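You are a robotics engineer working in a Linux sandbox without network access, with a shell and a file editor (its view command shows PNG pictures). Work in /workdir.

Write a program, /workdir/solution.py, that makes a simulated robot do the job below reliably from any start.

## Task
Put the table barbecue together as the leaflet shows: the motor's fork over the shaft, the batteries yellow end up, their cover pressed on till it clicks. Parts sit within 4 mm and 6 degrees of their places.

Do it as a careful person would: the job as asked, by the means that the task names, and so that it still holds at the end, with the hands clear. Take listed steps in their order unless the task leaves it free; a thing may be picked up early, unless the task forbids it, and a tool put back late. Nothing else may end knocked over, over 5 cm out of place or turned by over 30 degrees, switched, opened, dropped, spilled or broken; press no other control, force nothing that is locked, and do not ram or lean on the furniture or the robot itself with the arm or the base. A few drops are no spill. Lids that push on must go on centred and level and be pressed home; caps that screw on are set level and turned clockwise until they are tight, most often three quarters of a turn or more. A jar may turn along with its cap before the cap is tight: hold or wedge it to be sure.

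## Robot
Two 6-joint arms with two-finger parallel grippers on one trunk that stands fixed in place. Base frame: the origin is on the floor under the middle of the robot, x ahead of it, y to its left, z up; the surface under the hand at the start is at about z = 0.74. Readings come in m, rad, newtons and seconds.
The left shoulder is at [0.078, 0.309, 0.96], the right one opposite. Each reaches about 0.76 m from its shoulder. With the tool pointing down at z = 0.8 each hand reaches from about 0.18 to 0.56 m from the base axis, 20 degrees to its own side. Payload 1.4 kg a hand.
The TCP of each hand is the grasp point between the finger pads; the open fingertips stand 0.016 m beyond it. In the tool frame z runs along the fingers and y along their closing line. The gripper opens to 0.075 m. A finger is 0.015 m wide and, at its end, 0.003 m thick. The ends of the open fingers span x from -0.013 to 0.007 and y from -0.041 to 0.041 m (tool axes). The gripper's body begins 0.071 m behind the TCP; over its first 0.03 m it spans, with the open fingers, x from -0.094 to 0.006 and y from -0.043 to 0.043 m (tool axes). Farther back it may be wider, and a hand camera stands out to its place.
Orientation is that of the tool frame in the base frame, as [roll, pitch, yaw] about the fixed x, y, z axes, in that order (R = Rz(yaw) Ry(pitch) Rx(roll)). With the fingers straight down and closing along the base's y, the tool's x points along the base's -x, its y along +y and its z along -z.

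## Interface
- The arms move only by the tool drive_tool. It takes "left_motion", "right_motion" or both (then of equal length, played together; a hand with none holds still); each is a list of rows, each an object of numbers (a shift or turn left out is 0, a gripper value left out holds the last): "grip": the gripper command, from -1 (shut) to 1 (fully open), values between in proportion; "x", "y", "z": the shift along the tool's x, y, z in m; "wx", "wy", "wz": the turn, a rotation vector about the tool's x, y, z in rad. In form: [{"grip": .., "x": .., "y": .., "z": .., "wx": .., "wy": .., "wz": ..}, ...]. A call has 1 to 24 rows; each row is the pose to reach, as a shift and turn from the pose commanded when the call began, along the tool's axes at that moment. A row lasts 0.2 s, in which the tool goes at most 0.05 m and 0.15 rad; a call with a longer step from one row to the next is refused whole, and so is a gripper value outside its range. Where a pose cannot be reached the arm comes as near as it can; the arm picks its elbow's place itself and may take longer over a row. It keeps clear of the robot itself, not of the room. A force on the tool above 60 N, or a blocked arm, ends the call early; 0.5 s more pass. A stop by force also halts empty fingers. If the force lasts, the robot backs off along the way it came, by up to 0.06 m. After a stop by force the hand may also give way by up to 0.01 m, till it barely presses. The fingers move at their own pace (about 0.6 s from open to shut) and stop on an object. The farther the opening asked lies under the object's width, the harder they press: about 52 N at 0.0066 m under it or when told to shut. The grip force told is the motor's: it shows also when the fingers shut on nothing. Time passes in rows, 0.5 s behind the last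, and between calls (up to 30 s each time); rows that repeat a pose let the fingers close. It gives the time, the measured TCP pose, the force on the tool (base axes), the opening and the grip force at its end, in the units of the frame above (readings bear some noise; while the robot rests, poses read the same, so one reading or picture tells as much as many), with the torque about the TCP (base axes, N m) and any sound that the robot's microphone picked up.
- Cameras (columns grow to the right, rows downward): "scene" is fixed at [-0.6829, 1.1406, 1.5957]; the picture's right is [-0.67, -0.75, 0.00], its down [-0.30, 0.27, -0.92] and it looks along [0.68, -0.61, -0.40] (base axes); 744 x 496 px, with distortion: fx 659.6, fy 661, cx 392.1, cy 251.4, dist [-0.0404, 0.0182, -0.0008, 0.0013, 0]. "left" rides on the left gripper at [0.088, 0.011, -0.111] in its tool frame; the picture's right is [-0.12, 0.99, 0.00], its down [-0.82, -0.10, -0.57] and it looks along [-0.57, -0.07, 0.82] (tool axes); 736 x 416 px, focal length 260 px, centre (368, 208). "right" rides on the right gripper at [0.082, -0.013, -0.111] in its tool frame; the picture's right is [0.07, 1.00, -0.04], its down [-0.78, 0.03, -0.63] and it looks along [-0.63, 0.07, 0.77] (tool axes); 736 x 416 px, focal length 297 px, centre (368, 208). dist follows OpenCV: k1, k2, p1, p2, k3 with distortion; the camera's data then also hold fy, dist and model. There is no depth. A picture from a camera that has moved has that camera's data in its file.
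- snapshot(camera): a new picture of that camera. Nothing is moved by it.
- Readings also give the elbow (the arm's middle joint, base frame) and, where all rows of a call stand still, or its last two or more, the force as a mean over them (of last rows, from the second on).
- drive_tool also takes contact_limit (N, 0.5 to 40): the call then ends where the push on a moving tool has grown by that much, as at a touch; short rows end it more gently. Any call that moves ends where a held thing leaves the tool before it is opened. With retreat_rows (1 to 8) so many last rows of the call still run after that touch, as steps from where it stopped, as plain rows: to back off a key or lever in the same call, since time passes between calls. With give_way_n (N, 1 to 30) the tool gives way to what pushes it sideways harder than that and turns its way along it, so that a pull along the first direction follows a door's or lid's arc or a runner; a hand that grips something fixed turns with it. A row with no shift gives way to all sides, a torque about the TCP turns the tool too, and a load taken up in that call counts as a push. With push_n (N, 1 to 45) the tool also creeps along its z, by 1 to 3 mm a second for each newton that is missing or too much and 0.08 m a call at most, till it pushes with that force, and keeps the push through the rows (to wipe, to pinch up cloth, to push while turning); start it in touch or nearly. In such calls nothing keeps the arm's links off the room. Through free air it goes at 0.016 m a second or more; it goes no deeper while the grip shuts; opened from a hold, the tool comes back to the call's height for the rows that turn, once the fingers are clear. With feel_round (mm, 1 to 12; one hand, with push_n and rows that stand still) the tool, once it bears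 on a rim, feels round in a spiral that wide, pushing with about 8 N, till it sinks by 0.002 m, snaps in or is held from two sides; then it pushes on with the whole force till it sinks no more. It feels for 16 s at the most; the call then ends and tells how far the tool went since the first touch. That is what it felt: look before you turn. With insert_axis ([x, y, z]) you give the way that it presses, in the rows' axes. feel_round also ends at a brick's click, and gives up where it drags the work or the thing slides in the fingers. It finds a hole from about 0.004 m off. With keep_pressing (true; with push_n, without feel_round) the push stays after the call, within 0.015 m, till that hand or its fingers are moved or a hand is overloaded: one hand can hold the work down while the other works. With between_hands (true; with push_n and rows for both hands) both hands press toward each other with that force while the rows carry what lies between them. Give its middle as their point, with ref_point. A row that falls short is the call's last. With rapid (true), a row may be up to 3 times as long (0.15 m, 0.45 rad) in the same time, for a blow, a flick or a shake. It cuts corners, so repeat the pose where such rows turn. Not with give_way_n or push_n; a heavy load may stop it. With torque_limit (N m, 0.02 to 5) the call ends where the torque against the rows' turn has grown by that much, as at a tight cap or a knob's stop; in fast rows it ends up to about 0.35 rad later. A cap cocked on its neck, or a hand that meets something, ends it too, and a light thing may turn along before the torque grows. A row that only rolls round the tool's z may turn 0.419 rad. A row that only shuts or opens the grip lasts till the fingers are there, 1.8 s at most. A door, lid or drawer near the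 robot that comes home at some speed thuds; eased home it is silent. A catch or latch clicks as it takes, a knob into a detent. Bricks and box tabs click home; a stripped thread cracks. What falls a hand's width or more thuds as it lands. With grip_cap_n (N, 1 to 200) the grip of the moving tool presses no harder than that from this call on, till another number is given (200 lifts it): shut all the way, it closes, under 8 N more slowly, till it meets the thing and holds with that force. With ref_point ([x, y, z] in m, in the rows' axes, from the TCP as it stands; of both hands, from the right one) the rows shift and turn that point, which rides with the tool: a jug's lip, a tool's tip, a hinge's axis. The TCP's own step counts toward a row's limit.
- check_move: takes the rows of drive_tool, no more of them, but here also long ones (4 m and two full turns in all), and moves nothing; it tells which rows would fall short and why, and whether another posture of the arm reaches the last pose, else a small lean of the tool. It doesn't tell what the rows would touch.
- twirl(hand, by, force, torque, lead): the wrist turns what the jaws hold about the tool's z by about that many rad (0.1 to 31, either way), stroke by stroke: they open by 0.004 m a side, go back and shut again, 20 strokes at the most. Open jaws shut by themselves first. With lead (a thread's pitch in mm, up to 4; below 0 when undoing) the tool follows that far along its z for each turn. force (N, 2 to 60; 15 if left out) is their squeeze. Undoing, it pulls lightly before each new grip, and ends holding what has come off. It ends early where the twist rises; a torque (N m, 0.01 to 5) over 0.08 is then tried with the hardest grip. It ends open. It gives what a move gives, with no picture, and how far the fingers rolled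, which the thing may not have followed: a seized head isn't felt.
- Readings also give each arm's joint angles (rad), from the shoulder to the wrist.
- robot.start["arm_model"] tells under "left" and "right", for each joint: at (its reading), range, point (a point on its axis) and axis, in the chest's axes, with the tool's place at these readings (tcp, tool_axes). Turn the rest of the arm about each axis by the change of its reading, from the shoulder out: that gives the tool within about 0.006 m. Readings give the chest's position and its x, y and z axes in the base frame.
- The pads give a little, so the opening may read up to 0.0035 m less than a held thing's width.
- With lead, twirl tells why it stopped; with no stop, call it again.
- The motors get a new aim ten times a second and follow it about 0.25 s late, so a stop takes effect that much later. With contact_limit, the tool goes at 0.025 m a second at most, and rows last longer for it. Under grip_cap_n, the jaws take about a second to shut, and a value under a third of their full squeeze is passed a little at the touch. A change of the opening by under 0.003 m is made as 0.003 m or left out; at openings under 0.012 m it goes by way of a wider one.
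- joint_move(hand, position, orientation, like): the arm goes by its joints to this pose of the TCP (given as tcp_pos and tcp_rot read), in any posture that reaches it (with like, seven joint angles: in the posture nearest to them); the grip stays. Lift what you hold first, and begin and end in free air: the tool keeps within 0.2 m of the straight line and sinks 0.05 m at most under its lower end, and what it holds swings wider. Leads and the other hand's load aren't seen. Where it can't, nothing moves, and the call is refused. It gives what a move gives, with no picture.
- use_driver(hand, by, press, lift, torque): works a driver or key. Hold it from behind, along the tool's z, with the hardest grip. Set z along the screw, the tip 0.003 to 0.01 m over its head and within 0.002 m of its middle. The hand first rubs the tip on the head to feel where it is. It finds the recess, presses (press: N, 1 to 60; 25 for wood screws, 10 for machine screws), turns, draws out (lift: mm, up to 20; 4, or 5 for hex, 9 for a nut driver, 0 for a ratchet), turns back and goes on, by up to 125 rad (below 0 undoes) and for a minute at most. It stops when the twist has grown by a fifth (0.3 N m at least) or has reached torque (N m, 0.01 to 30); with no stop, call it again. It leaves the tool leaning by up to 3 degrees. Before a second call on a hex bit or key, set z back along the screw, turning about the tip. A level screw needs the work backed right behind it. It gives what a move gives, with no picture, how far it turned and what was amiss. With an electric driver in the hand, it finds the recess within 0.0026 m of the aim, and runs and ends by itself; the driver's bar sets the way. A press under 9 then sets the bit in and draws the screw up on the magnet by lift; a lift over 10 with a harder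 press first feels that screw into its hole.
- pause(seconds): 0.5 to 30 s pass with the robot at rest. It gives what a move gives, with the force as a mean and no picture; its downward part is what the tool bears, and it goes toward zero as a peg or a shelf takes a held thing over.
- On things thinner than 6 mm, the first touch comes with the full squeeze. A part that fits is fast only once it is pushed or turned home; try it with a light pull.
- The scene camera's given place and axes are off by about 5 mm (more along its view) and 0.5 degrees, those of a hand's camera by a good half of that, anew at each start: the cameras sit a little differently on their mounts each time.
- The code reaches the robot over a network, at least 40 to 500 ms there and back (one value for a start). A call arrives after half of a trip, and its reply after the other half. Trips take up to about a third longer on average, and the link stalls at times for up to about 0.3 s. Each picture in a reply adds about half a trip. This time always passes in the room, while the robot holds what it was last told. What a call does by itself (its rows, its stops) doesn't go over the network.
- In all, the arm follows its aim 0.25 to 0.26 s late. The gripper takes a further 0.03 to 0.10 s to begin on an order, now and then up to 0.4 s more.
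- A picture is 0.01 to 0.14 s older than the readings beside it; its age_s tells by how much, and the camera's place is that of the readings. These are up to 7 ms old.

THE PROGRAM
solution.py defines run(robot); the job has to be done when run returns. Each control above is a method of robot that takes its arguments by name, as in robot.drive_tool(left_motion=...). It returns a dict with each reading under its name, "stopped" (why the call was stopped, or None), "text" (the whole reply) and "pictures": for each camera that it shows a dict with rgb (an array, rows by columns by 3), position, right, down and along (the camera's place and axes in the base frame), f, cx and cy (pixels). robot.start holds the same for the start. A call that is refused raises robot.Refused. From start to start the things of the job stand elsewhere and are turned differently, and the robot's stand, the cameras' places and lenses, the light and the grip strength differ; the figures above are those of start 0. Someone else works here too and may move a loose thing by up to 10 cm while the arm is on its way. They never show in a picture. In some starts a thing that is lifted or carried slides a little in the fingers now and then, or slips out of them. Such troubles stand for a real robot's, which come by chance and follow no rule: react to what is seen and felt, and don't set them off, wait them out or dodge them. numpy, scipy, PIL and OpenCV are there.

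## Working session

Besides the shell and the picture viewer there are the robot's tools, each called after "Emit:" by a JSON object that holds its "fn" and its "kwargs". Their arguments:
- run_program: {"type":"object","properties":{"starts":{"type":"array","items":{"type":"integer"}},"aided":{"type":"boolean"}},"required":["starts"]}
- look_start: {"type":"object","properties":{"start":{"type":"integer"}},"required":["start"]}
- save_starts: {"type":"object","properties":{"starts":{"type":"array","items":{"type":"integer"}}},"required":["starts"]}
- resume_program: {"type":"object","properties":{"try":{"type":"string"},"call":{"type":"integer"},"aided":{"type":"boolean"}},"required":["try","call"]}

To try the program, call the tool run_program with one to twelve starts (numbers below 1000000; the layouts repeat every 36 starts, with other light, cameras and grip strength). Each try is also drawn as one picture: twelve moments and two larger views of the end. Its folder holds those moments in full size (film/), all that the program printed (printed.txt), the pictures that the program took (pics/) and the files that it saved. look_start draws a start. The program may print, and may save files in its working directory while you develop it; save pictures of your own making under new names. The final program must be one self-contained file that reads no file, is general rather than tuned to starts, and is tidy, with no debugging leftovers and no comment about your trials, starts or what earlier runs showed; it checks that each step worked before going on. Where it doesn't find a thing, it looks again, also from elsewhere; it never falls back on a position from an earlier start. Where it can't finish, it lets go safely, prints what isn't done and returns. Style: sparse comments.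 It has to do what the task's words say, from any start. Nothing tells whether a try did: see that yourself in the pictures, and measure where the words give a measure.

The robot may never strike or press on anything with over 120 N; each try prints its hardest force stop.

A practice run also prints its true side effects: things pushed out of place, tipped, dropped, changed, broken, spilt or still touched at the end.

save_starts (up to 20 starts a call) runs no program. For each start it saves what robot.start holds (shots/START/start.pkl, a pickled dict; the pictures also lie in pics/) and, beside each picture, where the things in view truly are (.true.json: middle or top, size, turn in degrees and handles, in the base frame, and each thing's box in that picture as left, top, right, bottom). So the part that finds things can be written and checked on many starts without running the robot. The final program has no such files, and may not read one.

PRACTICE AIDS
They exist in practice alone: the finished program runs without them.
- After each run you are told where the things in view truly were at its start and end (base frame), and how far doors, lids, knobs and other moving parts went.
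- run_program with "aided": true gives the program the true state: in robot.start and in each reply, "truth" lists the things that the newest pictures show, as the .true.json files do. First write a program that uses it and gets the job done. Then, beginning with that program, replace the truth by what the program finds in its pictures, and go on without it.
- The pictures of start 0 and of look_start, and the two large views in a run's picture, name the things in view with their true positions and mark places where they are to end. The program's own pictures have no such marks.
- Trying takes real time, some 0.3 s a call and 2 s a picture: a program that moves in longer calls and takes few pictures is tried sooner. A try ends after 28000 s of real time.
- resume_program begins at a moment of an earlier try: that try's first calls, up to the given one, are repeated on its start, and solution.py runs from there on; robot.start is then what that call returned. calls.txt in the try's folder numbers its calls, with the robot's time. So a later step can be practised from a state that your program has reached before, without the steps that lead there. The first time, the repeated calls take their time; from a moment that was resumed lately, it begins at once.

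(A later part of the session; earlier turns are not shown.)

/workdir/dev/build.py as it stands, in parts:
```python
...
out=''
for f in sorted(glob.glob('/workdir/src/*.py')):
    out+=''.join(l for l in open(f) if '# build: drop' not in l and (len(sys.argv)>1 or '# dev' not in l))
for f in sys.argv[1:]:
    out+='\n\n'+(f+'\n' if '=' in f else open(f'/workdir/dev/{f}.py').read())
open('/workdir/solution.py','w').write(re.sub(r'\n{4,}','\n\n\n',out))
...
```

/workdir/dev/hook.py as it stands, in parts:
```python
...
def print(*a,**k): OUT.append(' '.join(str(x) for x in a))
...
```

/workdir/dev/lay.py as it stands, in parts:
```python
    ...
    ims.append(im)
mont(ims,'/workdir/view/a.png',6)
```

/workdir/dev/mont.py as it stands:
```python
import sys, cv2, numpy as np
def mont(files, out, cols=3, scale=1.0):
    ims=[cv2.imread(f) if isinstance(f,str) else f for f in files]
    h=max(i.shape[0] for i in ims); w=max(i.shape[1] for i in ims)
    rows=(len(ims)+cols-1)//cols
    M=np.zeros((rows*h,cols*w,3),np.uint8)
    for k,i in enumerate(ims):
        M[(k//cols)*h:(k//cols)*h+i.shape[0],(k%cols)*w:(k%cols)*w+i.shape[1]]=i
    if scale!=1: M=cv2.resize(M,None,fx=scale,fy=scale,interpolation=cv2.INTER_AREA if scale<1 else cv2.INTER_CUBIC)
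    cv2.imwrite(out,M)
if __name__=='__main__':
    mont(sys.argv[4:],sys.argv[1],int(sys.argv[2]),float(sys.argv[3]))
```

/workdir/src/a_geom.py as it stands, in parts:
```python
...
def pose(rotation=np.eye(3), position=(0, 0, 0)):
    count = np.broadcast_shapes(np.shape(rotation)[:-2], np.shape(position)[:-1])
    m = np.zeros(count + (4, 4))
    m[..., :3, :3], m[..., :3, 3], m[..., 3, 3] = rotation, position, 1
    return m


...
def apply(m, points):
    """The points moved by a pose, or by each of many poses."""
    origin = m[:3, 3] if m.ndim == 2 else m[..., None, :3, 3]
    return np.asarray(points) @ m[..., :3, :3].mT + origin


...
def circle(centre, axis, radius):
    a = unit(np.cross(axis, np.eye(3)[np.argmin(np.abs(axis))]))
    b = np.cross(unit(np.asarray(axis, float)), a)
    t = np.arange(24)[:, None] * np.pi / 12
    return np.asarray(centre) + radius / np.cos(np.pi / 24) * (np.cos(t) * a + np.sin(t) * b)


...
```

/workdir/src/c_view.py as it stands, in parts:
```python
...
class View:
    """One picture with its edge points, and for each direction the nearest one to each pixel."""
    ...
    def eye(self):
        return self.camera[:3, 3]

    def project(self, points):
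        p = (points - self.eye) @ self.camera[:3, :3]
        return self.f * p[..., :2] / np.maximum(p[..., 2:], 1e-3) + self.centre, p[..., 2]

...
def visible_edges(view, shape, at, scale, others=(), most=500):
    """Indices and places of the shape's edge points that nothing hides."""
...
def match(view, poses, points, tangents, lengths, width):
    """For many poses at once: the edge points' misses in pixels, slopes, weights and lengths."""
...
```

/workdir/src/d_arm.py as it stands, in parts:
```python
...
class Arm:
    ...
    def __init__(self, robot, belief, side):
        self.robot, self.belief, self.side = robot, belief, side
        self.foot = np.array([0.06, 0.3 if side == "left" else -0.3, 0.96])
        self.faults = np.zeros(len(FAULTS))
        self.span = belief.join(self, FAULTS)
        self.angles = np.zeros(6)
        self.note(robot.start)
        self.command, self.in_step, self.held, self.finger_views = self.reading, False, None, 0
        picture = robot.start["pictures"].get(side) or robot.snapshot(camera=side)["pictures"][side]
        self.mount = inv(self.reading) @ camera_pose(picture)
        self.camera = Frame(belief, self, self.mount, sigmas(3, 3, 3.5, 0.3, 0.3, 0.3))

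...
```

```bash
cd /workdir; ls runs; head -c 7000 runs/*_start10/out.txt
```

```text
002_start1
004_start1
005_start1
006_start20
007_start20
008_start16
009_start9
011_start10
011_start22
     fit 0 pic 3 trough 0.63/2361 d [  9.  -14.7  10.6  -2.6  -1.1   2.7] scale 1.0224
     fit 1 pic 3 rack of the spits 0.58/141 d [-5.1  0.2 -0.3 -0.   0.   0.2] scale 1.0224
     fit 2 pic 3 grate 0.61/4130 d [ 0.5 -2.7 -0.2  0.  -0.1  0.5] scale 1.0222
     fit 3 pic 3 motor 0.79/495 d [ 0.5 -0.8 -0.1 -0.4 -0.1  0.2] scale 1.0221
     fit 4 pic 3 rack of the rests 0.68/341 d [ 0.7 -1.   0.4 -0.  -0.   0.3] scale 1.0220
     fit 5 pic 3 cradle of the shaft 0.52/132 d [ 1.  -0.1  0.2 -0.   0.  -0.2] scale 1.0217
     fit 6 pic 3 cog guard 0.71/288 d [ 0.9  0.3  0.  -0.   0.   0.7] scale 1.0217
     fit 7 pic 3 battery cover 0.67/66 d [ 0.4  0.7 -0.  -0.1 -0.  -0.1] scale 1.0218
     fit 8 pic 3 battery 0.00/0 d [0. 0. 0. 0. 0. 0.] scale 1.0219
     fit 9 pic 3 battery 0.83/141 d [-0.4  0.6 -0.1 -0.2  0.1 -0. ] scale 1.0219
     fit 10 pic 5 trough 0.61/3378 d [ 0.6  5.6 -2.2  0.3 -0.1  0.1] scale 1.0219
     fit 11 pic 5 rack of the spits 0.62/1241 d [ 2.5 -3.9 -0.7 -0.3 -0.5 -0.5] scale 1.0225
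     fit 12 pic 5 grate 0.68/2762 d [-0.1  3.4 -1.2  0.   0.   0.2] scale 1.0225
     fit 13 pic 5 motor 0.00/0 d [0. 0. 0. 0. 0. 0.] scale 1.0237
     fit 14 pic 5 rack of the rests 0.86/81 d [ 0.5  0.7 -0.4 -0.   0.1  0.3] scale 1.0237
     fit 15 pic 5 cradle of the shaft 0.00/0 d [0. 0. 0. 0. 0. 0.] scale 1.0239
     fit 16 pic 5 cog guard 0.00/0 d [0. 0. 0. 0. 0. 0.] scale 1.0239
     fit 17 pic 5 battery cover 0.72/102 d [ 1.5  1.6 -0.5 -0.1 -0.1 -0.1] scale 1.0239
     fit 18 pic 5 battery 0.00/0 d [0. 0. 0. 0. 0. 0.] scale 1.0239
     fit 19 pic 5 battery 0.00/0 d [0. 0. 0. 0. 0. 0.] scale 1.0239
     fit 20 pic 8 trough 0.56/2806 d [-5.  -8.5 -6.  -1.1  1.4  0.2] scale 1.0239
     fit 21 pic 8 rack of the spits 0.57/803 d [ 0.5 -1.1 -0.   0.3 -0.2  0.1] scale 1.0238
     fit 22 pic 8 grate 0.55/5088 d [-1.1  1.6  2.4 -0.1  0.3  0.1] scale 1.0239
     fit 23 pic 8 motor 0.89/327 d [ 0.2  0.9  0.4 -0.1  0.1 -0. ] scale 1.0240
     fit 24 pic 8 rack of the rests 0.78/610 d [ 0.6 -0.6 -0.2 -0.1  0.   0. ] scale 1.0242
     fit 25 pic 8 cradle of the shaft 0.00/0 d [0. 0. 0. 0. 0. 0.] scale 1.0240
     fit 26 pic 8 cog guard 0.83/66 d [ 0.2 -0.2  0.1 -0.  -0.  -0.1] scale 1.0240
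     fit 27 pic 8 battery cover 0.77/313 d [-0.2 -0.  -0.5  0.1  0.3  0.2] scale 1.0239
     fit 28 pic 8 battery 0.00/0 d [0. 0. 0. 0. 0. 0.] scale 1.0239
     fit 29 pic 8 battery 0.00/0 d [0. 0. 0. 0. 0. 0.] scale 1.0239
     fit 30 pic 10 trough 0.57/3297 d [-0.3 -2.5 -4.5 -0.6  0.1 -0.1] scale 1.0239
     fit 31 pic 10 rack of the spits 0.00/0 d [0. 0. 0. 0. 0. 0.] scale 1.0238
     fit 32 pic 10 grate 0.61/271 d [-0.1  0.8  0.5 -0.  -0.   0.1] scale 1.0238
     fit 33 pic 10 motor 0.00/0 d [0. 0. 0. 0. 0. 0.] scale 1.0238
     fit 34 pic 10 rack of the rests 0.74/815 d [ 0.1  0.   0.1 -0.1 -0.  -0.1] scale 1.0238
     fit 35 pic 10 cradle of the shaft 0.78/419 d [ 0.5  0.7 -0.   0.  -0.   0.4] scale 1.0238
     fit 36 pic 10 cog guard 0.92/585 d [ 0.1  0.4 -0.3  0.   0.  -0.3] scale 1.0239
     fit 37 pic 10 battery cover 0.72/214 d [-0.4 -0.2 -0.3 -0.  -0.3 -0. ] scale 1.0239
     fit 38 pic 10 battery 0.72/140 d [ 0.7  0.5 -0.  -0.  -0.1  0. ] scale 1.0240
     fit 39 pic 10 battery 0.00/0 d [0. 0. 0. 0. 0. 0.] scale 1.0240
     fit 40 pic 11 trough 0.40/908 d [10.  -6.9 -1.6 -0.1 -0.4  0.1] scale 1.0240
     fit 41 pic 11 rack of the spits 0.48/1135 d [-1.1  3.4  1.1 -0.3  0.   0. ] scale 1.0231
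     fit 42 pic 11 grate 0.28/2880 d [-0.1 -0.3  1.5  0.   0.3  0.2] scale 1.0236
     fit 43 pic 11 motor 0.60/278 d [ 0.6 -0.4 -0.4 -0.2  0.1  0. ] scale 1.0236
     fit 44 pic 11 rack of the rests 0.29/42 d [ 0.4 -0.  -0.   0.   0.   0. ] scale 1.0235
     fit 45 pic 11 cradle of the shaft 0.00/0 d [0. 0. 0. 0. 0. 0.] scale 1.0235
     fit 46 pic 11 cog guard 0.00/0 d [0. 0. 0. 0. 0. 0.] scale 1.0235
     fit 47 pic 11 battery cover 0.00/0 d [0. 0. 0. 0. 0. 0.] scale 1.0235
     fit 48 pic 11 battery 0.00/0 d [0. 0. 0. 0. 0. 0.] scale 1.0235
     fit 49 pic 11 battery 0.85/8 d [ 0.2  0.  -0.1 -0.   0.   0. ] scale 1.0235
step 0 grate 12 18
     fit 50 pic 14 trough 0.64/2419 d [ 0.9 -0.2  1.7  0.2 -0.  -0.1] scale 1.0235
  choose grate left 0.68 1 1 [0.   0.   0.04] -15 0.026 0.0172
     fit 51 pic 17 grate 0.70/5914 d [-3.9  2.   1.  -0.   0.6 -0.2] scale 1.0235
     fit 52 pic 19 grate 0.71/6263 d [ 0.4  0.9 -0.   0.   0.   0.2] scale 1.0231
  width 0.0114 lag [ 0.37 -0.21 -0.11]
  slip [ 0.29 -0.27 -0.04 -0.13  0.1   0.2 ]
     fit 53 pic 22 grate 0.68/6406 d [ 0.2 -0.3 -0.5 -0.1 -0.3 -0.1] scale 1.0231
     fit 54 pic 24 grate 0.70/6367 d [ 0.   0.1  0.1  0.  -0.1 -0. ] scale 1.0228
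     fit 55 pic 28 trough 0.65/1423 d [ 2.1 -3.9  4.  -1.2 -0.5  0. ] scale 1.0228
     fit 56 pic 28 grate 0.56/6812 d [-0.1  0.2 -0.2 -0.1  0.1 -0. ] scale 1.0228
  off [-5.6 -2.7 74.9 -1.4  2.2 -0.2]
     fit 57 pic 30 trough 0.71/1653 d [ 0.2  0.5 -0.1 -0.1 -0.   0. ] scale 1.0228
     fit 58 pic 30 grate 0.59/6818 d [-0.  0. -0.  0. -0. -0.] scale 1.0227
  off [-3.8 -1.7 64.  -0.5  1.3 -0.1]
  over [0. 0.] [-3.8 -2.1 60.5 -0.6  1.2 -0.1]
  down 56 [-4.1 -1.4 53.1 -0.4  1.1 -0. ] [-0.2  3.2 -3.5] [ 4.4 -1.6 -1.3]
  down 48 [-3.5 -0.9 46.1 -0.2  1.1 -0.1] [-0.   2.5 -2.4] [-0.8  0.7 -1.1]
  down 40 [-4.  -1.3 38.2 -0.2  1.1 -0.1] [-0.4  3.2 -2.3] [ 0.4  0.7 -0.7]
  down 32 [-4.  -1.4 30.4 -0.2  1.1 -0.1] [-0.4  3.1 -2.2] [-1.9 -0.4 -1.8]
  down 24 [-4.  -1.5 22.5 -0.2  1.1 -0.1] [-0.5  3.2 -2.1] [ 0.4 -0.2 -1.4]
  down 16 [-3.5 -1.3 13.9 -0.3  1.1 -0.1] [-0.4  2.6 -2.7] [ 1.4 -0.1 -2.4]
  down 8 [-3.5 -1.7  5.7 -0.2  1.1 -0.1] [-0.9  2.7 -2.9] [-1.3 -0.2 -1.7]
  down 0 [-0.7 -0.8 -0.6 -0.1  0.2 -0.1] [-0.5  0.7 -1. ] [-2.9  1.7 -1.2]
  down -2 [ 0.1 -0.9 -1.2 -0.   0.1 -0.2] [-0.9 -0.   0.8] [0.2 0.5 1. ]
     fit 59 pic 45 trough 0.67/1335 d [-0.5  0.2 -0.8 -0.1 -0.1 -0. ] scale 1.0227
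     fit 60 pic 45 grate 0.60/6937 d [1.1 0.1 1.6 0.1 0.2 0.1] scale 1.0227
  end [-0.1 -0.   0.4 -0.3  0.1 -0.1]
step 1 spit rest 46 79
  choose spit rest right 1.82 1 28 [0.   0.   0.02] 54 0.0176 0.0099
     fit 61 pic 48 spit rest 0.47/879 d [ 5.5  0.1 -1.8 -0.9  0.1  0.9] scale 1.0227
     fit 62 pic 50 spit rest 0.39/1187 d [-0.2 -1.6 -0.9 -0.2 -0.1 -0.1] scale 1.0228
  width 0.0034 lag [-0.17 -0.25  0.01]
  slip [-0.08  0.38  0.05 -0.21  0.11 -0.08]
     fit 63 pic 53 spit rest 0.72/884 d [ 0.1 -0.   2.   0.1 -0.2 -0.4] scale 1.0227
     fit 64 pic 55 spit rest 0.75/1104 d [ 0.1  0.  -0.2 -0.4  0.1  0.1] scale 1.0228
     fit 65 pic 64 trough 0.52/1881 d [-0.   0.4  3.3  0.  -0.1 -0.2] scale 1.0227
     fit 66 pic 64 spit rest 0.63/1102 d [-0.   0.1 -0.2 -0.1  0.   0.2] scale 1.0224
  off [ 3.1 -2.1 38.6 -0.7 -1.1 -0.4]
     fit 67 pic 66 trough 0.57/1807 d [ 0.1 -0.2 -0.2  0.1  0.   0.2] scale 1.0224
     fit 68 pic 66 spit rest 0.65/1098 d [ 0.   0.1 -0.   0.  -0.   0. ] scale 1.0225
  off [ 3.2 -2.1 28.4 -0.5 -1.  -0.4]
  over [0. 0.] [ 1.8 -1.2 25.3 -0.2 -0.8 -0.4]
  down 19 [ 0.2  0.1 19.1  0.  -0.2 -0.2] [-0.  -0
```

```bash
cd /workdir && sed -n '/^step 1/,$p' runs/011_start10/out.txt | tail -n +14 | head -36; echo; sed -n '/^step 1/,$p' runs/011_start22/out.txt | sed 's/scale.*//; s/  */ /g' | head -150
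```

```text
  off [ 3.2 -2.1 28.4 -0.5 -1.  -0.4]
  over [0. 0.] [ 1.8 -1.2 25.3 -0.2 -0.8 -0.4]
  down 19 [ 0.2  0.1 19.1  0.  -0.2 -0.2] [-0.  -0.2  0.5] [ 1.2  0.8 -1. ]
  down 11 [-0.1 -0.7 11.3  0.1 -0.1 -0. ] [-0.7  0.3  0.7] [-0.1  0.1 -0.5]
  down 3 [-0.2 -0.3  2.3  0.1 -0.1 -0. ] [-0.3  0.4 -0.3] [ 1.7 -0.5 -1.1]
  down -2 [-0.2 -0.4 -1.3  0.2 -0.1 -0.1] [-0.4  0.3  0.7] [ 0.6  0.4 -0.8]
     fit 69 pic 76 trough 0.53/4385 d [-0.8  0.8  0.4  0.1  0.3  0. ] scale 1.0225
     fit 70 pic 76 spit rest 0.62/1091 d [-0.7 -1.9 -3.4 -1.9  2.6  0.2] scale 1.0224
  end [ 1.4 -0.9 -4.9 -1.8 -2.5  0.2]
step 2 spit rest 77 160
  choose spit rest right 0.56 1 25 [0.   0.   0.02] 30 0.0189 0.0097
     fit 71 pic 78 spit rest 0.66/1181 d [ 0.3  1.5  0.7  1.6 -0.2  0.4] scale 1.0225
     fit 72 pic 80 spit rest 0.46/1287 d [ 0.   1.1  0.7  0.5 -0.1  0.2] scale 1.0225
  width 0.0034 lag [-0.43 -1.29  0.18]
  slip [-0.06  1.42  0.39 -0.45  0.15 -0.12]
     fit 73 pic 83 spit rest 0.57/887 d [-1.1 -0.2 -0.7 -0.5  0.8  0.2] scale 1.0226
     fit 74 pic 85 spit rest 0.51/871 d [ 1.   0.2 -0.3  0.3 -0.5 -0.1] scale 1.0228
     fit 75 pic 88 trough 0.71/1764 d [ 0.4  0.  -0.2  0.1 -0.1  0. ] scale 1.0226
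     fit 76 pic 88 spit rest 0.66/864 d [ 0.   0.9  0.4  0.6  0.2 -0.1] scale 1.0226
  off [ 1.7 -1.6 44.9 -0.6 -0.3 -0.4]
     fit 77 pic 90 trough 0.69/1829 d [-0.1 -0.4  0.1  0.1  0.1  0. ] scale 1.0226
     fit 78 pic 90 spit rest 0.66/861 d [-0.   0.4  0.2  0.2  0.  -0.1] scale 1.0225
  off [ 2.4 -1.3 29.7 -0.6 -0.6 -0.2]
  over [0. 0.] [ 2.4 -0.5 26.6 -0.3 -0.4 -0.2]
  down 19 [ 0.3  0.4 18.8 -0.1  0.1 -0.2] [ 0.3 -0.5  0.3] [-0.3  0.9 -0.5]
  down 11 [ 0.7 -0.2 10.9 -0.1  0.1 -0.1] [-0.3 -0.6  0.3] [-0.1 -0.3 -0.3]
  down 3 [ 0.2 -0.8  2.5 -0.2  0.1 -0.1] [-0.8 -0.1 -0.1] [ 0.4  0.4 -0.5]
  down -2 [-0.8 -0.3  0.5 -0.1  0.3 -0.1] [-0.1  0.7  2.5] [4.  2.6 5.1]
     fit 79 pic 100 trough 0.72/1983 d [ 0.2  0.5 -0.2 -0.   0.1 -0.2] scale 1.0225
     fit 80 pic 100 spit rest 0.70/1160 d [-0.9 -0.7  1.2  0.5  0.7  0.2] scale 1.0225
  end [-0.3 -0.9  2.1 -0.9  0.7  0.1]
step 3 worm shaft 101 214
Traceback (most recent call last):
  File "solution.py", line 1271, in run
    arm,g,turn_=job.choose(thing,job.seat(step))
                ~~~~~~~~~~^^^^^^^^^^^^^^^^^^^^^^

step 1 spit rest 42 65
 choose spit rest right 0.82 0 21 [0. 0. 0.02] -15 0.0187 0.0095
 fit 61 pic 43 spit rest 0.68/1098 d [ 0.3 0.8 0.1 -3.3 -0. -0.5] 
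 fit 62 pic 45 spit rest 0.65/1121 d [ 0.2 1.2 -0.2 -0.2 -0. 0.2] 
 width 0.0031 lag [0.1 0.02 0.6 ]
 slip [-0.11 -0.12 0.58 0.21 -0.12 -0.1 ]
 fit 63 pic 48 spit rest 0.72/598 d [ 0.1 -0.2 -0.3 -0.5 -0.2 0.2] 
 fit 64 pic 50 spit rest 0.69/625 d [-0. 0.1 -0.1 -0. 0.1 0.1] 
 fit 65 pic 59 trough 0.77/1449 d [ 1.8 0.4 1.1 0.3 -0.8 -0. ] 
 fit 66 pic 59 spit rest 0.72/626 d [ 0. 0.1 0.2 0.2 -0.3 -0.1] 
 off [ 1.6 -0.2 40.9 -0.5 -0.8 0.1]
 fit 67 pic 61 trough 0.74/1214 d [ 0.8 -0.5 1.1 0.1 -0.4 -0. ] 
 fit 68 pic 61 spit rest 0.71/600 d [-0.4 0.1 0.1 0.1 0.5 -0. ] 
 off [ 1.5 -1.3 25.4 -1.3 -0.6 -0.2]
 over [0. 0.] [ 1.3 -1.9 23.4 -0.4 -0.7 -0. ]
 down 17 [ 0.8 -0.8 17.3 -0.1 -0.3 0. ] [-0.7 -0.7 -0.2] [ 0.2 0.1 -0.4]
 down 9 [ 0.4 -0.9 9.1 -0.1 -0.3 0. ] [-0.9 -0.3 -0.4] [ 5. 1.2 -0.6]
 down 1 [ 0.8 -0.5 0.6 -0.2 -0.3 -0.1] [-0.4 -0.7 -0.9] [-0.3 0.3 -0.8]
 down -2 [ 0.6 -0.4 -1.1 -0.2 -0.1 -0.1] [-0.3 -0.5 0.8] [-2.5 -0.2 1.5]
 fit 69 pic 71 trough 0.65/2192 d [-0.3 1.3 0.5 -0. -0.2 0.1] 
 fit 70 pic 71 spit rest 0.69/1065 d [-0.5 -1. 1.6 0.1 2. -0.1] 
 end [ 1.1 -0.9 0. -2.5 0.3 -0.1]
step 2 spit rest 72 138
 choose spit rest right 0.0 1 22 [0. 0. 0.02] 0 0.0202 0.011
 fit 71 pic 73 spit rest 0.69/1045 d [ 0.1 -1.9 0.4 1.4 -0.1 -0.5] 
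 fit 72 pic 75 spit rest 0.60/1151 d [-0.2 0.7 0.1 1.2 -0.2 -0. ] 
 width 0.0031 lag [-0.36 -0.1 0.19]
 slip [-0.35 0.07 0.22 0.13 -0.01 0.11]
 fit 73 pic 78 spit rest 0.69/631 d [-0.2 -0.6 0. -0.9 0.1 0. ] 
 fit 74 pic 80 spit rest 0.66/630 d [ 0.1 0.3 -0.1 0.5 -0.1 -0.1] 
 fit 75 pic 83 trough 0.71/1529 d [ 0.1 -0.3 0.2 0. 0.2 0.5] 
 fit 76 pic 83 spit rest 0.74/625 d [-0.4 0.1 0.1 0.2 0.4 0.1] 
 off [-2. -0.8 44.4 -0.3 0.6 -0.8]
 fit 77 pic 85 trough 0.70/1541 d [ 0.3 -0.2 0.3 -0. 0. -0.1] 
 fit 78 pic 85 spit rest 0.76/627 d [-0.3 0.1 -0.3 0.1 0.1 0. ] 
 off [-1.2 -0.8 29.6 -0.2 0.5 -0.4]
 over [0. 0.] [-1. -0.7 26.8 -0.3 0.6 -0.4]
 down 17 [-1.1 -0.4 17.2 -0.2 0.6 -0.2] [-0.4 0.8 -0.3] [-1.5 0.3 0.2]
 down 9 [-1.2 -0.1 8.7 -0.2 0.5 -0.2] [-0.2 1. -0.8] [-0.2 -0.3 -0.1]
 down 1 [-1.2 -0.5 1. -0.2 0.5 -0.2] [-0.5 1. -0.5] [1.4 0.3 0.3]
 down -2 [-1. 0.1 0.5 -0.1 0.6 -0.2] [0.1 0.8 2.5] [0.6 1.3 8. ]
 fit 79 pic 95 trough 0.75/1698 d [ 1. -0.7 0.1 0.1 0.1 -0.3] 
 fit 80 pic 95 spit rest 0.70/1087 d [-0.7 -0.2 -0. -0.1 -0.1 0.1] 
 end [-0.9 -0.5 0.8 -0.1 0.5 -0.1]
step 3 worm shaft 96 186
 choose worm shaft right 2.01 1 5 [-0.04 0. 0. ] 30 0.0083 0.0006
 fit 81 pic 98 worm shaft 0.57/512 d [ 2.2 3.3 -0.5 0.1 0.5 0.1] 
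 fit 82 pic 100 worm shaft 0.57/589 d [-1.2 0.2 1.2 -0. 0.2 0.1] 
 width 0.0119 lag [-0.4 -0.63 -0.13]
 slip [-0.28 0.51 0.09 0.3 0.01 0. ]
 fit 83 pic 103 worm shaft 0.62/512 d [-1.5 0.3 -0.3 0.1 0.7 0.4] 
 fit 84 pic 105 worm shaft 0.63/521 d [-0.4 0.1 -0.4 0.1 0.3 0. ] 
 fit 85 pic 108 trough 0.52/1857 d [-0.9 1.4 -0.5 0.2 0.3 -0.3] 
 fit 86 pic 108 worm shaft 0.60/524 d [ 0.3 -0. -0.2 -0.1 -0.1 -0.3] 
 off [ 3.2 -0.1 31.2 -0.4 -1.2 -0.1]
 fit 87 pic 110 trough 0.52/2598 d [-0.7 0.2 -0.6 0.1 0.1 0.1] 
 fit 88 pic 110 worm shaft 0.56/521 d [ 0.2 -0. 0.1 0. -0. -0.1] 
 off [ 2.9 -0.5 15.7 -0.3 -0.8 -0.3]
 over [0. 0.] [ 2.7 -1.2 13.2 -0.3 -0.9 -0.2]
 down 7 [ 2.4 -0.3 5.6 -0.1 -0.7 -0.2] [-0.3 -2.3 -0.5] [ 0.3 -0.9 -0.7]
 down -2 [ 1.8 -0.9 1.8 0.1 -0.6 -0.1] [-0.9 -1.8 4.2] [ 2.2 -0.2 8.7]
 fit 89 pic 118 trough 0.24/2664 d [-1.5 -1. 2.7 -0. 0.7 -0.8] 
 fit 90 pic 118 worm shaft 0.22/588 d [-1.6 2.1 4.3 -1.3 -0.1 -2.3] 
 end [ 1.5 0.8 3.5 0.6 -0.6 0. ]
step 4 motor 119 234
 choose motor right 1.08 0 2 [0. 0. 0.05] 0 0.0037 0.0234
 fit 91 pic 120 motor 0.83/618 d [ 1.3 1.2 0.4 -0. -0. -0.2] 
 fit 92 pic 122 motor 0.85/310 d [-0. 0.2 -0.1 -0.1 0.1 -0. ] 
 width 0.0619 lag [-0.2 -0.38 0.39]
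 slip [-0.09 0.34 0.4 0.03 -0.02 0.09]
 fit 93 pic 125 motor 0.00/0 d [0. 0. 0. 0. 0. 0.] 
 fit 94 pic 127 motor 0.89/264 d [-0.1 0.1 -0.6 0.3 1.1 -0. ] 
 fit 95 pic 131 trough 0.31/1794 d [ 2.9 3.4 -0.3 0.1 -0.2 -2. ] 
 fit 96 pic 131 motor 0.72/964 d [ 0.4 -1.7 -0.3 -1.6 -0.4 0.2] 
 off [ 2.6 -0.3 31.2 0. -1.9 0.2]
 fit 97 pic 133 trough 0.33/1966 d [ 1.2 2. 0. 0.2 0. -2.2] 
 fit 98 pic 133 motor 0.65/930 d [ 0.2 0. 0. 0.1 -0.2 0.1] 
 off [ 1.5 -1.1 16. -0.1 -0.4 -0. ]
 over [0. 0.] [ 1.4 -1.3 14.7 -0.3 -0.6 0.1]
 down 7 [ 0.7 -0.8 11.4 0.1 -0.2 0.1] [-0.8 -0.6 4.6] [ 3.9 -0.2 10.7]
 fit 99 pic 137 trough 0.31/1939 d [ 0.4 2.1 -0.8 0. -0.1 -2.1] 
 stuck [ 0.2 -0.8 11.6 0.1 -0.1 -0. ]
 over [0. 0.] [ 1. -0.1 14.8 -0.1 -0.1 0. ]
 down 7 [ 0.6 -0.9 11.4 0. -0.1 0. ] [-0.9 -0.5 4.6] [2.2 0.3 8.4]
 fit 100 pic 140 trough 0.32/1939 d [ 0.5 2.1 -1. -0. -0.1 -2. ] 
 stuck [ 0.1 -1.1 11.6 0. -0.1 -0. ]
 over [1.2 0. ] [ 1.3 -0.5 14.2 -0.2 -0.1 0. ]
 down 7 [ 1.2 -0.7 11.4 0.1 -0.1 -0. ] [-0.8 -0. 4.6] [ 2.9 -0.6 9.3]
 fit 101 pic 143 trough 0.31/1965 d [ 3.4 2. -1.1 0.1 -0.2 -2.1] 
 stuck [ 0.8 -0.8 11.7 0.2 -0.1 -0.1]
 over [-1.2 0. ] [-0.8 -0.4 13.8 -0.1 -0.1 0.1]
 down 7 [-0.9 -1. 11.3 -0.1 -0.1 0.1] [-0.9 -0.3 4.6] [ 3.7 -0.6 9.4]
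 fit 102 pic 146 trough 0.31/1881 d [ 2.3 3.4 -1.2 -0. -0.2 -1.8] 
 stuck [-1.4 -1. 11.5 -0. -0. 0.1]
 over [0. 1.2] [-0.1 0.9 14.6 -0.1 -0.1 0.1]
 down 7 [ 0.3 0.5 11.5 0. -0.1 0.1] [-0.7 -0.3 4.8] [ 1.8 -0.3 9.6]
 fit 103 pic 149 trough 0.32/1872 d [ 0.8 2.4 -1. 0. -0.1 -2. ] 
 stuck [-0.1 0.7 11.4 0. 0. -0.1]
 over [ 0. -1.2] [-0. -1.4 12.8 -0.1 -0.1 0.1]
 down 7 [ 0.1 -2.1 11.1 0. -0.1 0.1] [-0.9 -0.1 4.3] [-6.3 -0.3 5.1]
 fit 104 pic 152 trough 0.30/1926 d [ 2.1 2.5 -1. -0. -0.1 -1.9] 
 stuck [-0.3 -1.7 11.4 0.1 -0. -0.1]
 over [1.2 1.2] [ 0.5 0.8 14.2 -0.1 -0.1 0.1]
 down 7 [ 1. 0.8 11.5 0.1 -0.1 0.1] [-0.5 0.3 4.8] [2.8 0. 9.3]
 fit 105 pic 155 trough 0.33/1932 d [ 0.7 2. -0.5 0.1 -0.1 -2.1] 
 stuck [ 0.5 1. 11.5 0.2 0. -0.1]
 over [-1.2 -1.2] [-0.8 -1. 14.1 -0.1 0. 0.1]
 down 7 [-1. -1.8 11.3 0.2 0. 0.1] [-0.8 -0.3 4.5] [2.7 0.2 8.8]
 fit 106 pic 158 trough 0.30/1877 d [ 3.8 3.5 -0.6 -0. -0.2 -1.8] 
 stuck [-1.3 -1.8 11.3 0.2 0. 0. ]
 over [ 1.2 -1.2] [ 0.4 -1.4 14. -0.2 0. 0. ]
 down 7 [ 0.6 -1.7 11.2 0.1 0. 0. ] [-0.6 0.5 4.4] [ 2.7 -0.5 9.3]
 fit 107 pic 161 trough 0.32/1951 d [ 0.6 2.3 -0.5 0.1 -0.1 -2. ] 
 stuck [ 0.2 -1.4 11.5 0.2 0.1 -0.1]
 over [-1.2 1.2] [-1.1 0.7 14.6 -0.1 0. 0.1]
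 down 7 [-0.8 0.4 11.1 0. 0. 0.1] [-0.8 -0.5 4.4] [1.3 0.7 7.9]
 fit 108 pic 164 trough 0.30/1874 d [ 2.5 2.5 -1.5 -0.1 -0.2 -1.9] 
 stuck [-1.2 0.6 11.5 0.1 0.1 0. ]
 fit 109 pic 168 trough 0.35/1618 d [-0.3 3.2 -0.2 0.1 0. -2.1] 
 fit 110 pic 168 motor 0.18/839 d [-8.4 -1.7 -3.8 0.5 -0.6 -0.8] 
 end [-1.2 -0.8 12.5 -0.1 0. 0.1]
step 5 battery 169 337
 choose battery right 1.0 0 36 [0. 0. 0.04] 40 0.0291 0.002
 fit 111 pic 170 battery 0.72/323 d [-2.9 4.3 -3.2 0.3 0.3 0. ] 
 fit 112 pic 172 battery 0.72/349 d [ 0.4 0.5 -0.9 -0.1 -0.1 0. ] 
 width 0.023 lag [-0.13 -0.58 1.06]
 slip [ 0.66 0.6 0.66 -0.02 -0.01 0.16]
 fit 113 pic 175 battery 0.69/293 d [ 0.1 -0. -0.1 0.1 -0.2 0. ] 
 fit 114 pic 177 battery 0.69/293 d [ 0. 0. 0. -0.1 -0.4 0. ] 
 fit 115 pic 179 motor 0.14/868 d [ 0.7 1. -2.1 -0.7 -0.2 -0.7] 
 fit 116 pic 179 battery 0.61/291 d [ 0.4 -0.3 -0.6 0.9 0.9 -0. ] 
 off [-1.5 -1.6 46.2 -1.2 1.2 0.2]
 fit 117 pic 181 motor 0.16/885 d [-7. -1.3 -1.9 -1. -2.5 -1. ] 
 fit 118 pic 181 battery 0.65/297 d [ 0.1 -0.1 -0.3 0.4 0.7 0. ] 
 off [-0.4 0.1 31.7 -0.5 0.9 -0.1]
 over [0. 0.] [-0.3 0.7 31.2 0.1 0.3 -0. ]
 down 20 [ 0.9 10.3 28.4 2.6 -0.1 -0.6] [8.6 0.1 7.7] [-0.8 -1.3 4.1]
 !! 185 drive_tool {'heard': 'thud'}
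 fit 119 pic 188 motor 0.15/809 d [ 1.6 -1.4 4.4 0.1 1.3 0. ] 
 fit 120 pic 188 battery 0.14/273 d [-1.5 -0.8 1.2 -1.2 0.5 -0.4] 
 end [ 1.5 3.9 24.3 1. 0. -0.4]
step 6 battery 189 368
Traceback (most recent call last):
 File "solution.py", line 1271, in run
 arm,g,turn_=job.choose(thing,job.seat(step))
 ~~~~~~~~~~^^^^^^^^^^^^^^^^^^^^^^
 File "solution.py", line 1122, in choose
 raise Trouble("no grip")
<run_path>.Trouble: no grip
```

```bash
cd /workdir && cat > dev/sf.py <<'E'
# sf.py run cols zoom items...: f12 = fit overlay (cropped), p30 = whole picture, p30:x:y:w:h = crop (upright coords)
import sys,glob,pickle; sys.path.insert(0,'/workdir/src'); sys.path.insert(0,'/workdir/dev')
from d_arm import *
import b_parts
from mont import mont
KINDS={k.name:k for k in vars(b_parts).values() if isinstance(k,Kind)}
def load(run): return pickle.load(open(sorted(glob.glob(f'/workdir/runs/*{run}/log.pkl'))[-1],'rb'))
def picture(D,i,c=None):
    P=D['log'][i][2]['pictures']; c=c or list(P)[0]; p=dict(P[c]); p['rgb']=cv2.imdecode(p['rgb'],1); return c,p
def view_of(D,F):
    c,p=picture(D,F['pic']); v=View(p,F['camera']); v.clear=np.unpackbits(D['masks'][F['pic']]).reshape(v.clear.shape); v.name=c
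    S=pose(np.eye(3)*F['scale'])
    return v,[(KINDS[n].shape,a@S) for n,a in F['others'] if n in KINDS]
def overlay(D,k,z,crop=(620,400)):
    F=D['fits'][k] if isinstance(k,int) else k; v,O=view_of(D,F); sh=KINDS[F['kind']].shape
    idx,pts,ln=visible_edges(v,sh,F['at'],F['scale'],O,3000); px=v.project(apply(F['at'],pts if len(idx) else sh.corners))[0]
    if z==0: z=float(np.clip(min(np.array(crop)/(np.ptp(px,axis=0)+30)),0.84,5))
    im=cv2.resize(v.rgb[...,::-1],None,fx=z,fy=z,interpolation=cv2.INTER_CUBIC)
    if len(idx):
        w=match(v,F['at'][None],pts,sh.tangent[idx],ln,0.8)[2][0]
        for p,ww in zip(px,w): cv2.circle(im,tuple((((p+0.5)*z-0.5)*16).astype(int)),12 if z>1.2 else 4,(0,255,0) if ww>0.3 else (255,0,255),-1,cv2.LINE_AA,4)
    c=(px.min(0)+px.max(0))/2*z; w,h=crop
    x=int(np.clip(c[0]-w/2,0,max(0,im.shape[1]-w))); y=int(np.clip(c[1]-h/2,0,max(0,im.shape[0]-h))); im=im[y:y+h,x:x+w]
    im=np.ascontiguousarray(im[::-1,::-1] if v.name!='scene' else im)
    cv2.putText(im,f"f{k if isinstance(k,int) else ''} p{F['pic']} {F['score']:.2f}",(5,18),0,0.55,(255,255,0),2); return im
if __name__=='__main__':
    D=load(sys.argv[1]); z=float(sys.argv[3]); ims=[]
    for a in sys.argv[4:]:
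        if a[0]=='@': D=load(a[1:]); continue
        if a[0]=='f': ims.append(overlay(D,int(a[1:]),z)); continue
        i,*r=map(int,a[1:].split(':')); c,p=picture(D,i); im=p['rgb'][...,::-1]
        if c!='scene': im=im[::-1,::-1]
        if r: im=im[r[1]:r[1]+r[3],r[0]:r[0]+r[2]]
        zz=z or min(620/im.shape[1],400/im.shape[0])
        im=cv2.resize(np.ascontiguousarray(im),None,fx=zz,fy=zz,interpolation=cv2.INTER_CUBIC); cv2.putText(im,a,(5,18),0,0.55,(255,255,0),2); ims.append(im)
    mont(ims,'/workdir/view/a.png',int(sys.argv[2]))
E
python - <<'E'
import sys; sys.path.insert(0,'/workdir/dev')
from sf import *
for r in ('011_start10','011_start22'):
    D=load(r); print([(i,k['camera'][0]) for i,(n,k,_) in enumerate(D['log']) if n=='snapshot' and 50<i<66])
E
```

```text
[(53, 'r'), (55, 'r'), (58, 'l'), (60, 'l'), (64, 'r')]
[(53, 'l'), (55, 'l'), (59, 'r'), (61, 'r')]
```

```bash
cd /workdir && python dev/sf.py 011_start10 3 0 p58 p60 f66 @011_start22 p53 p55 f87 f89 f95 f98 p152 p168 p181
```

```text
(no output)
```

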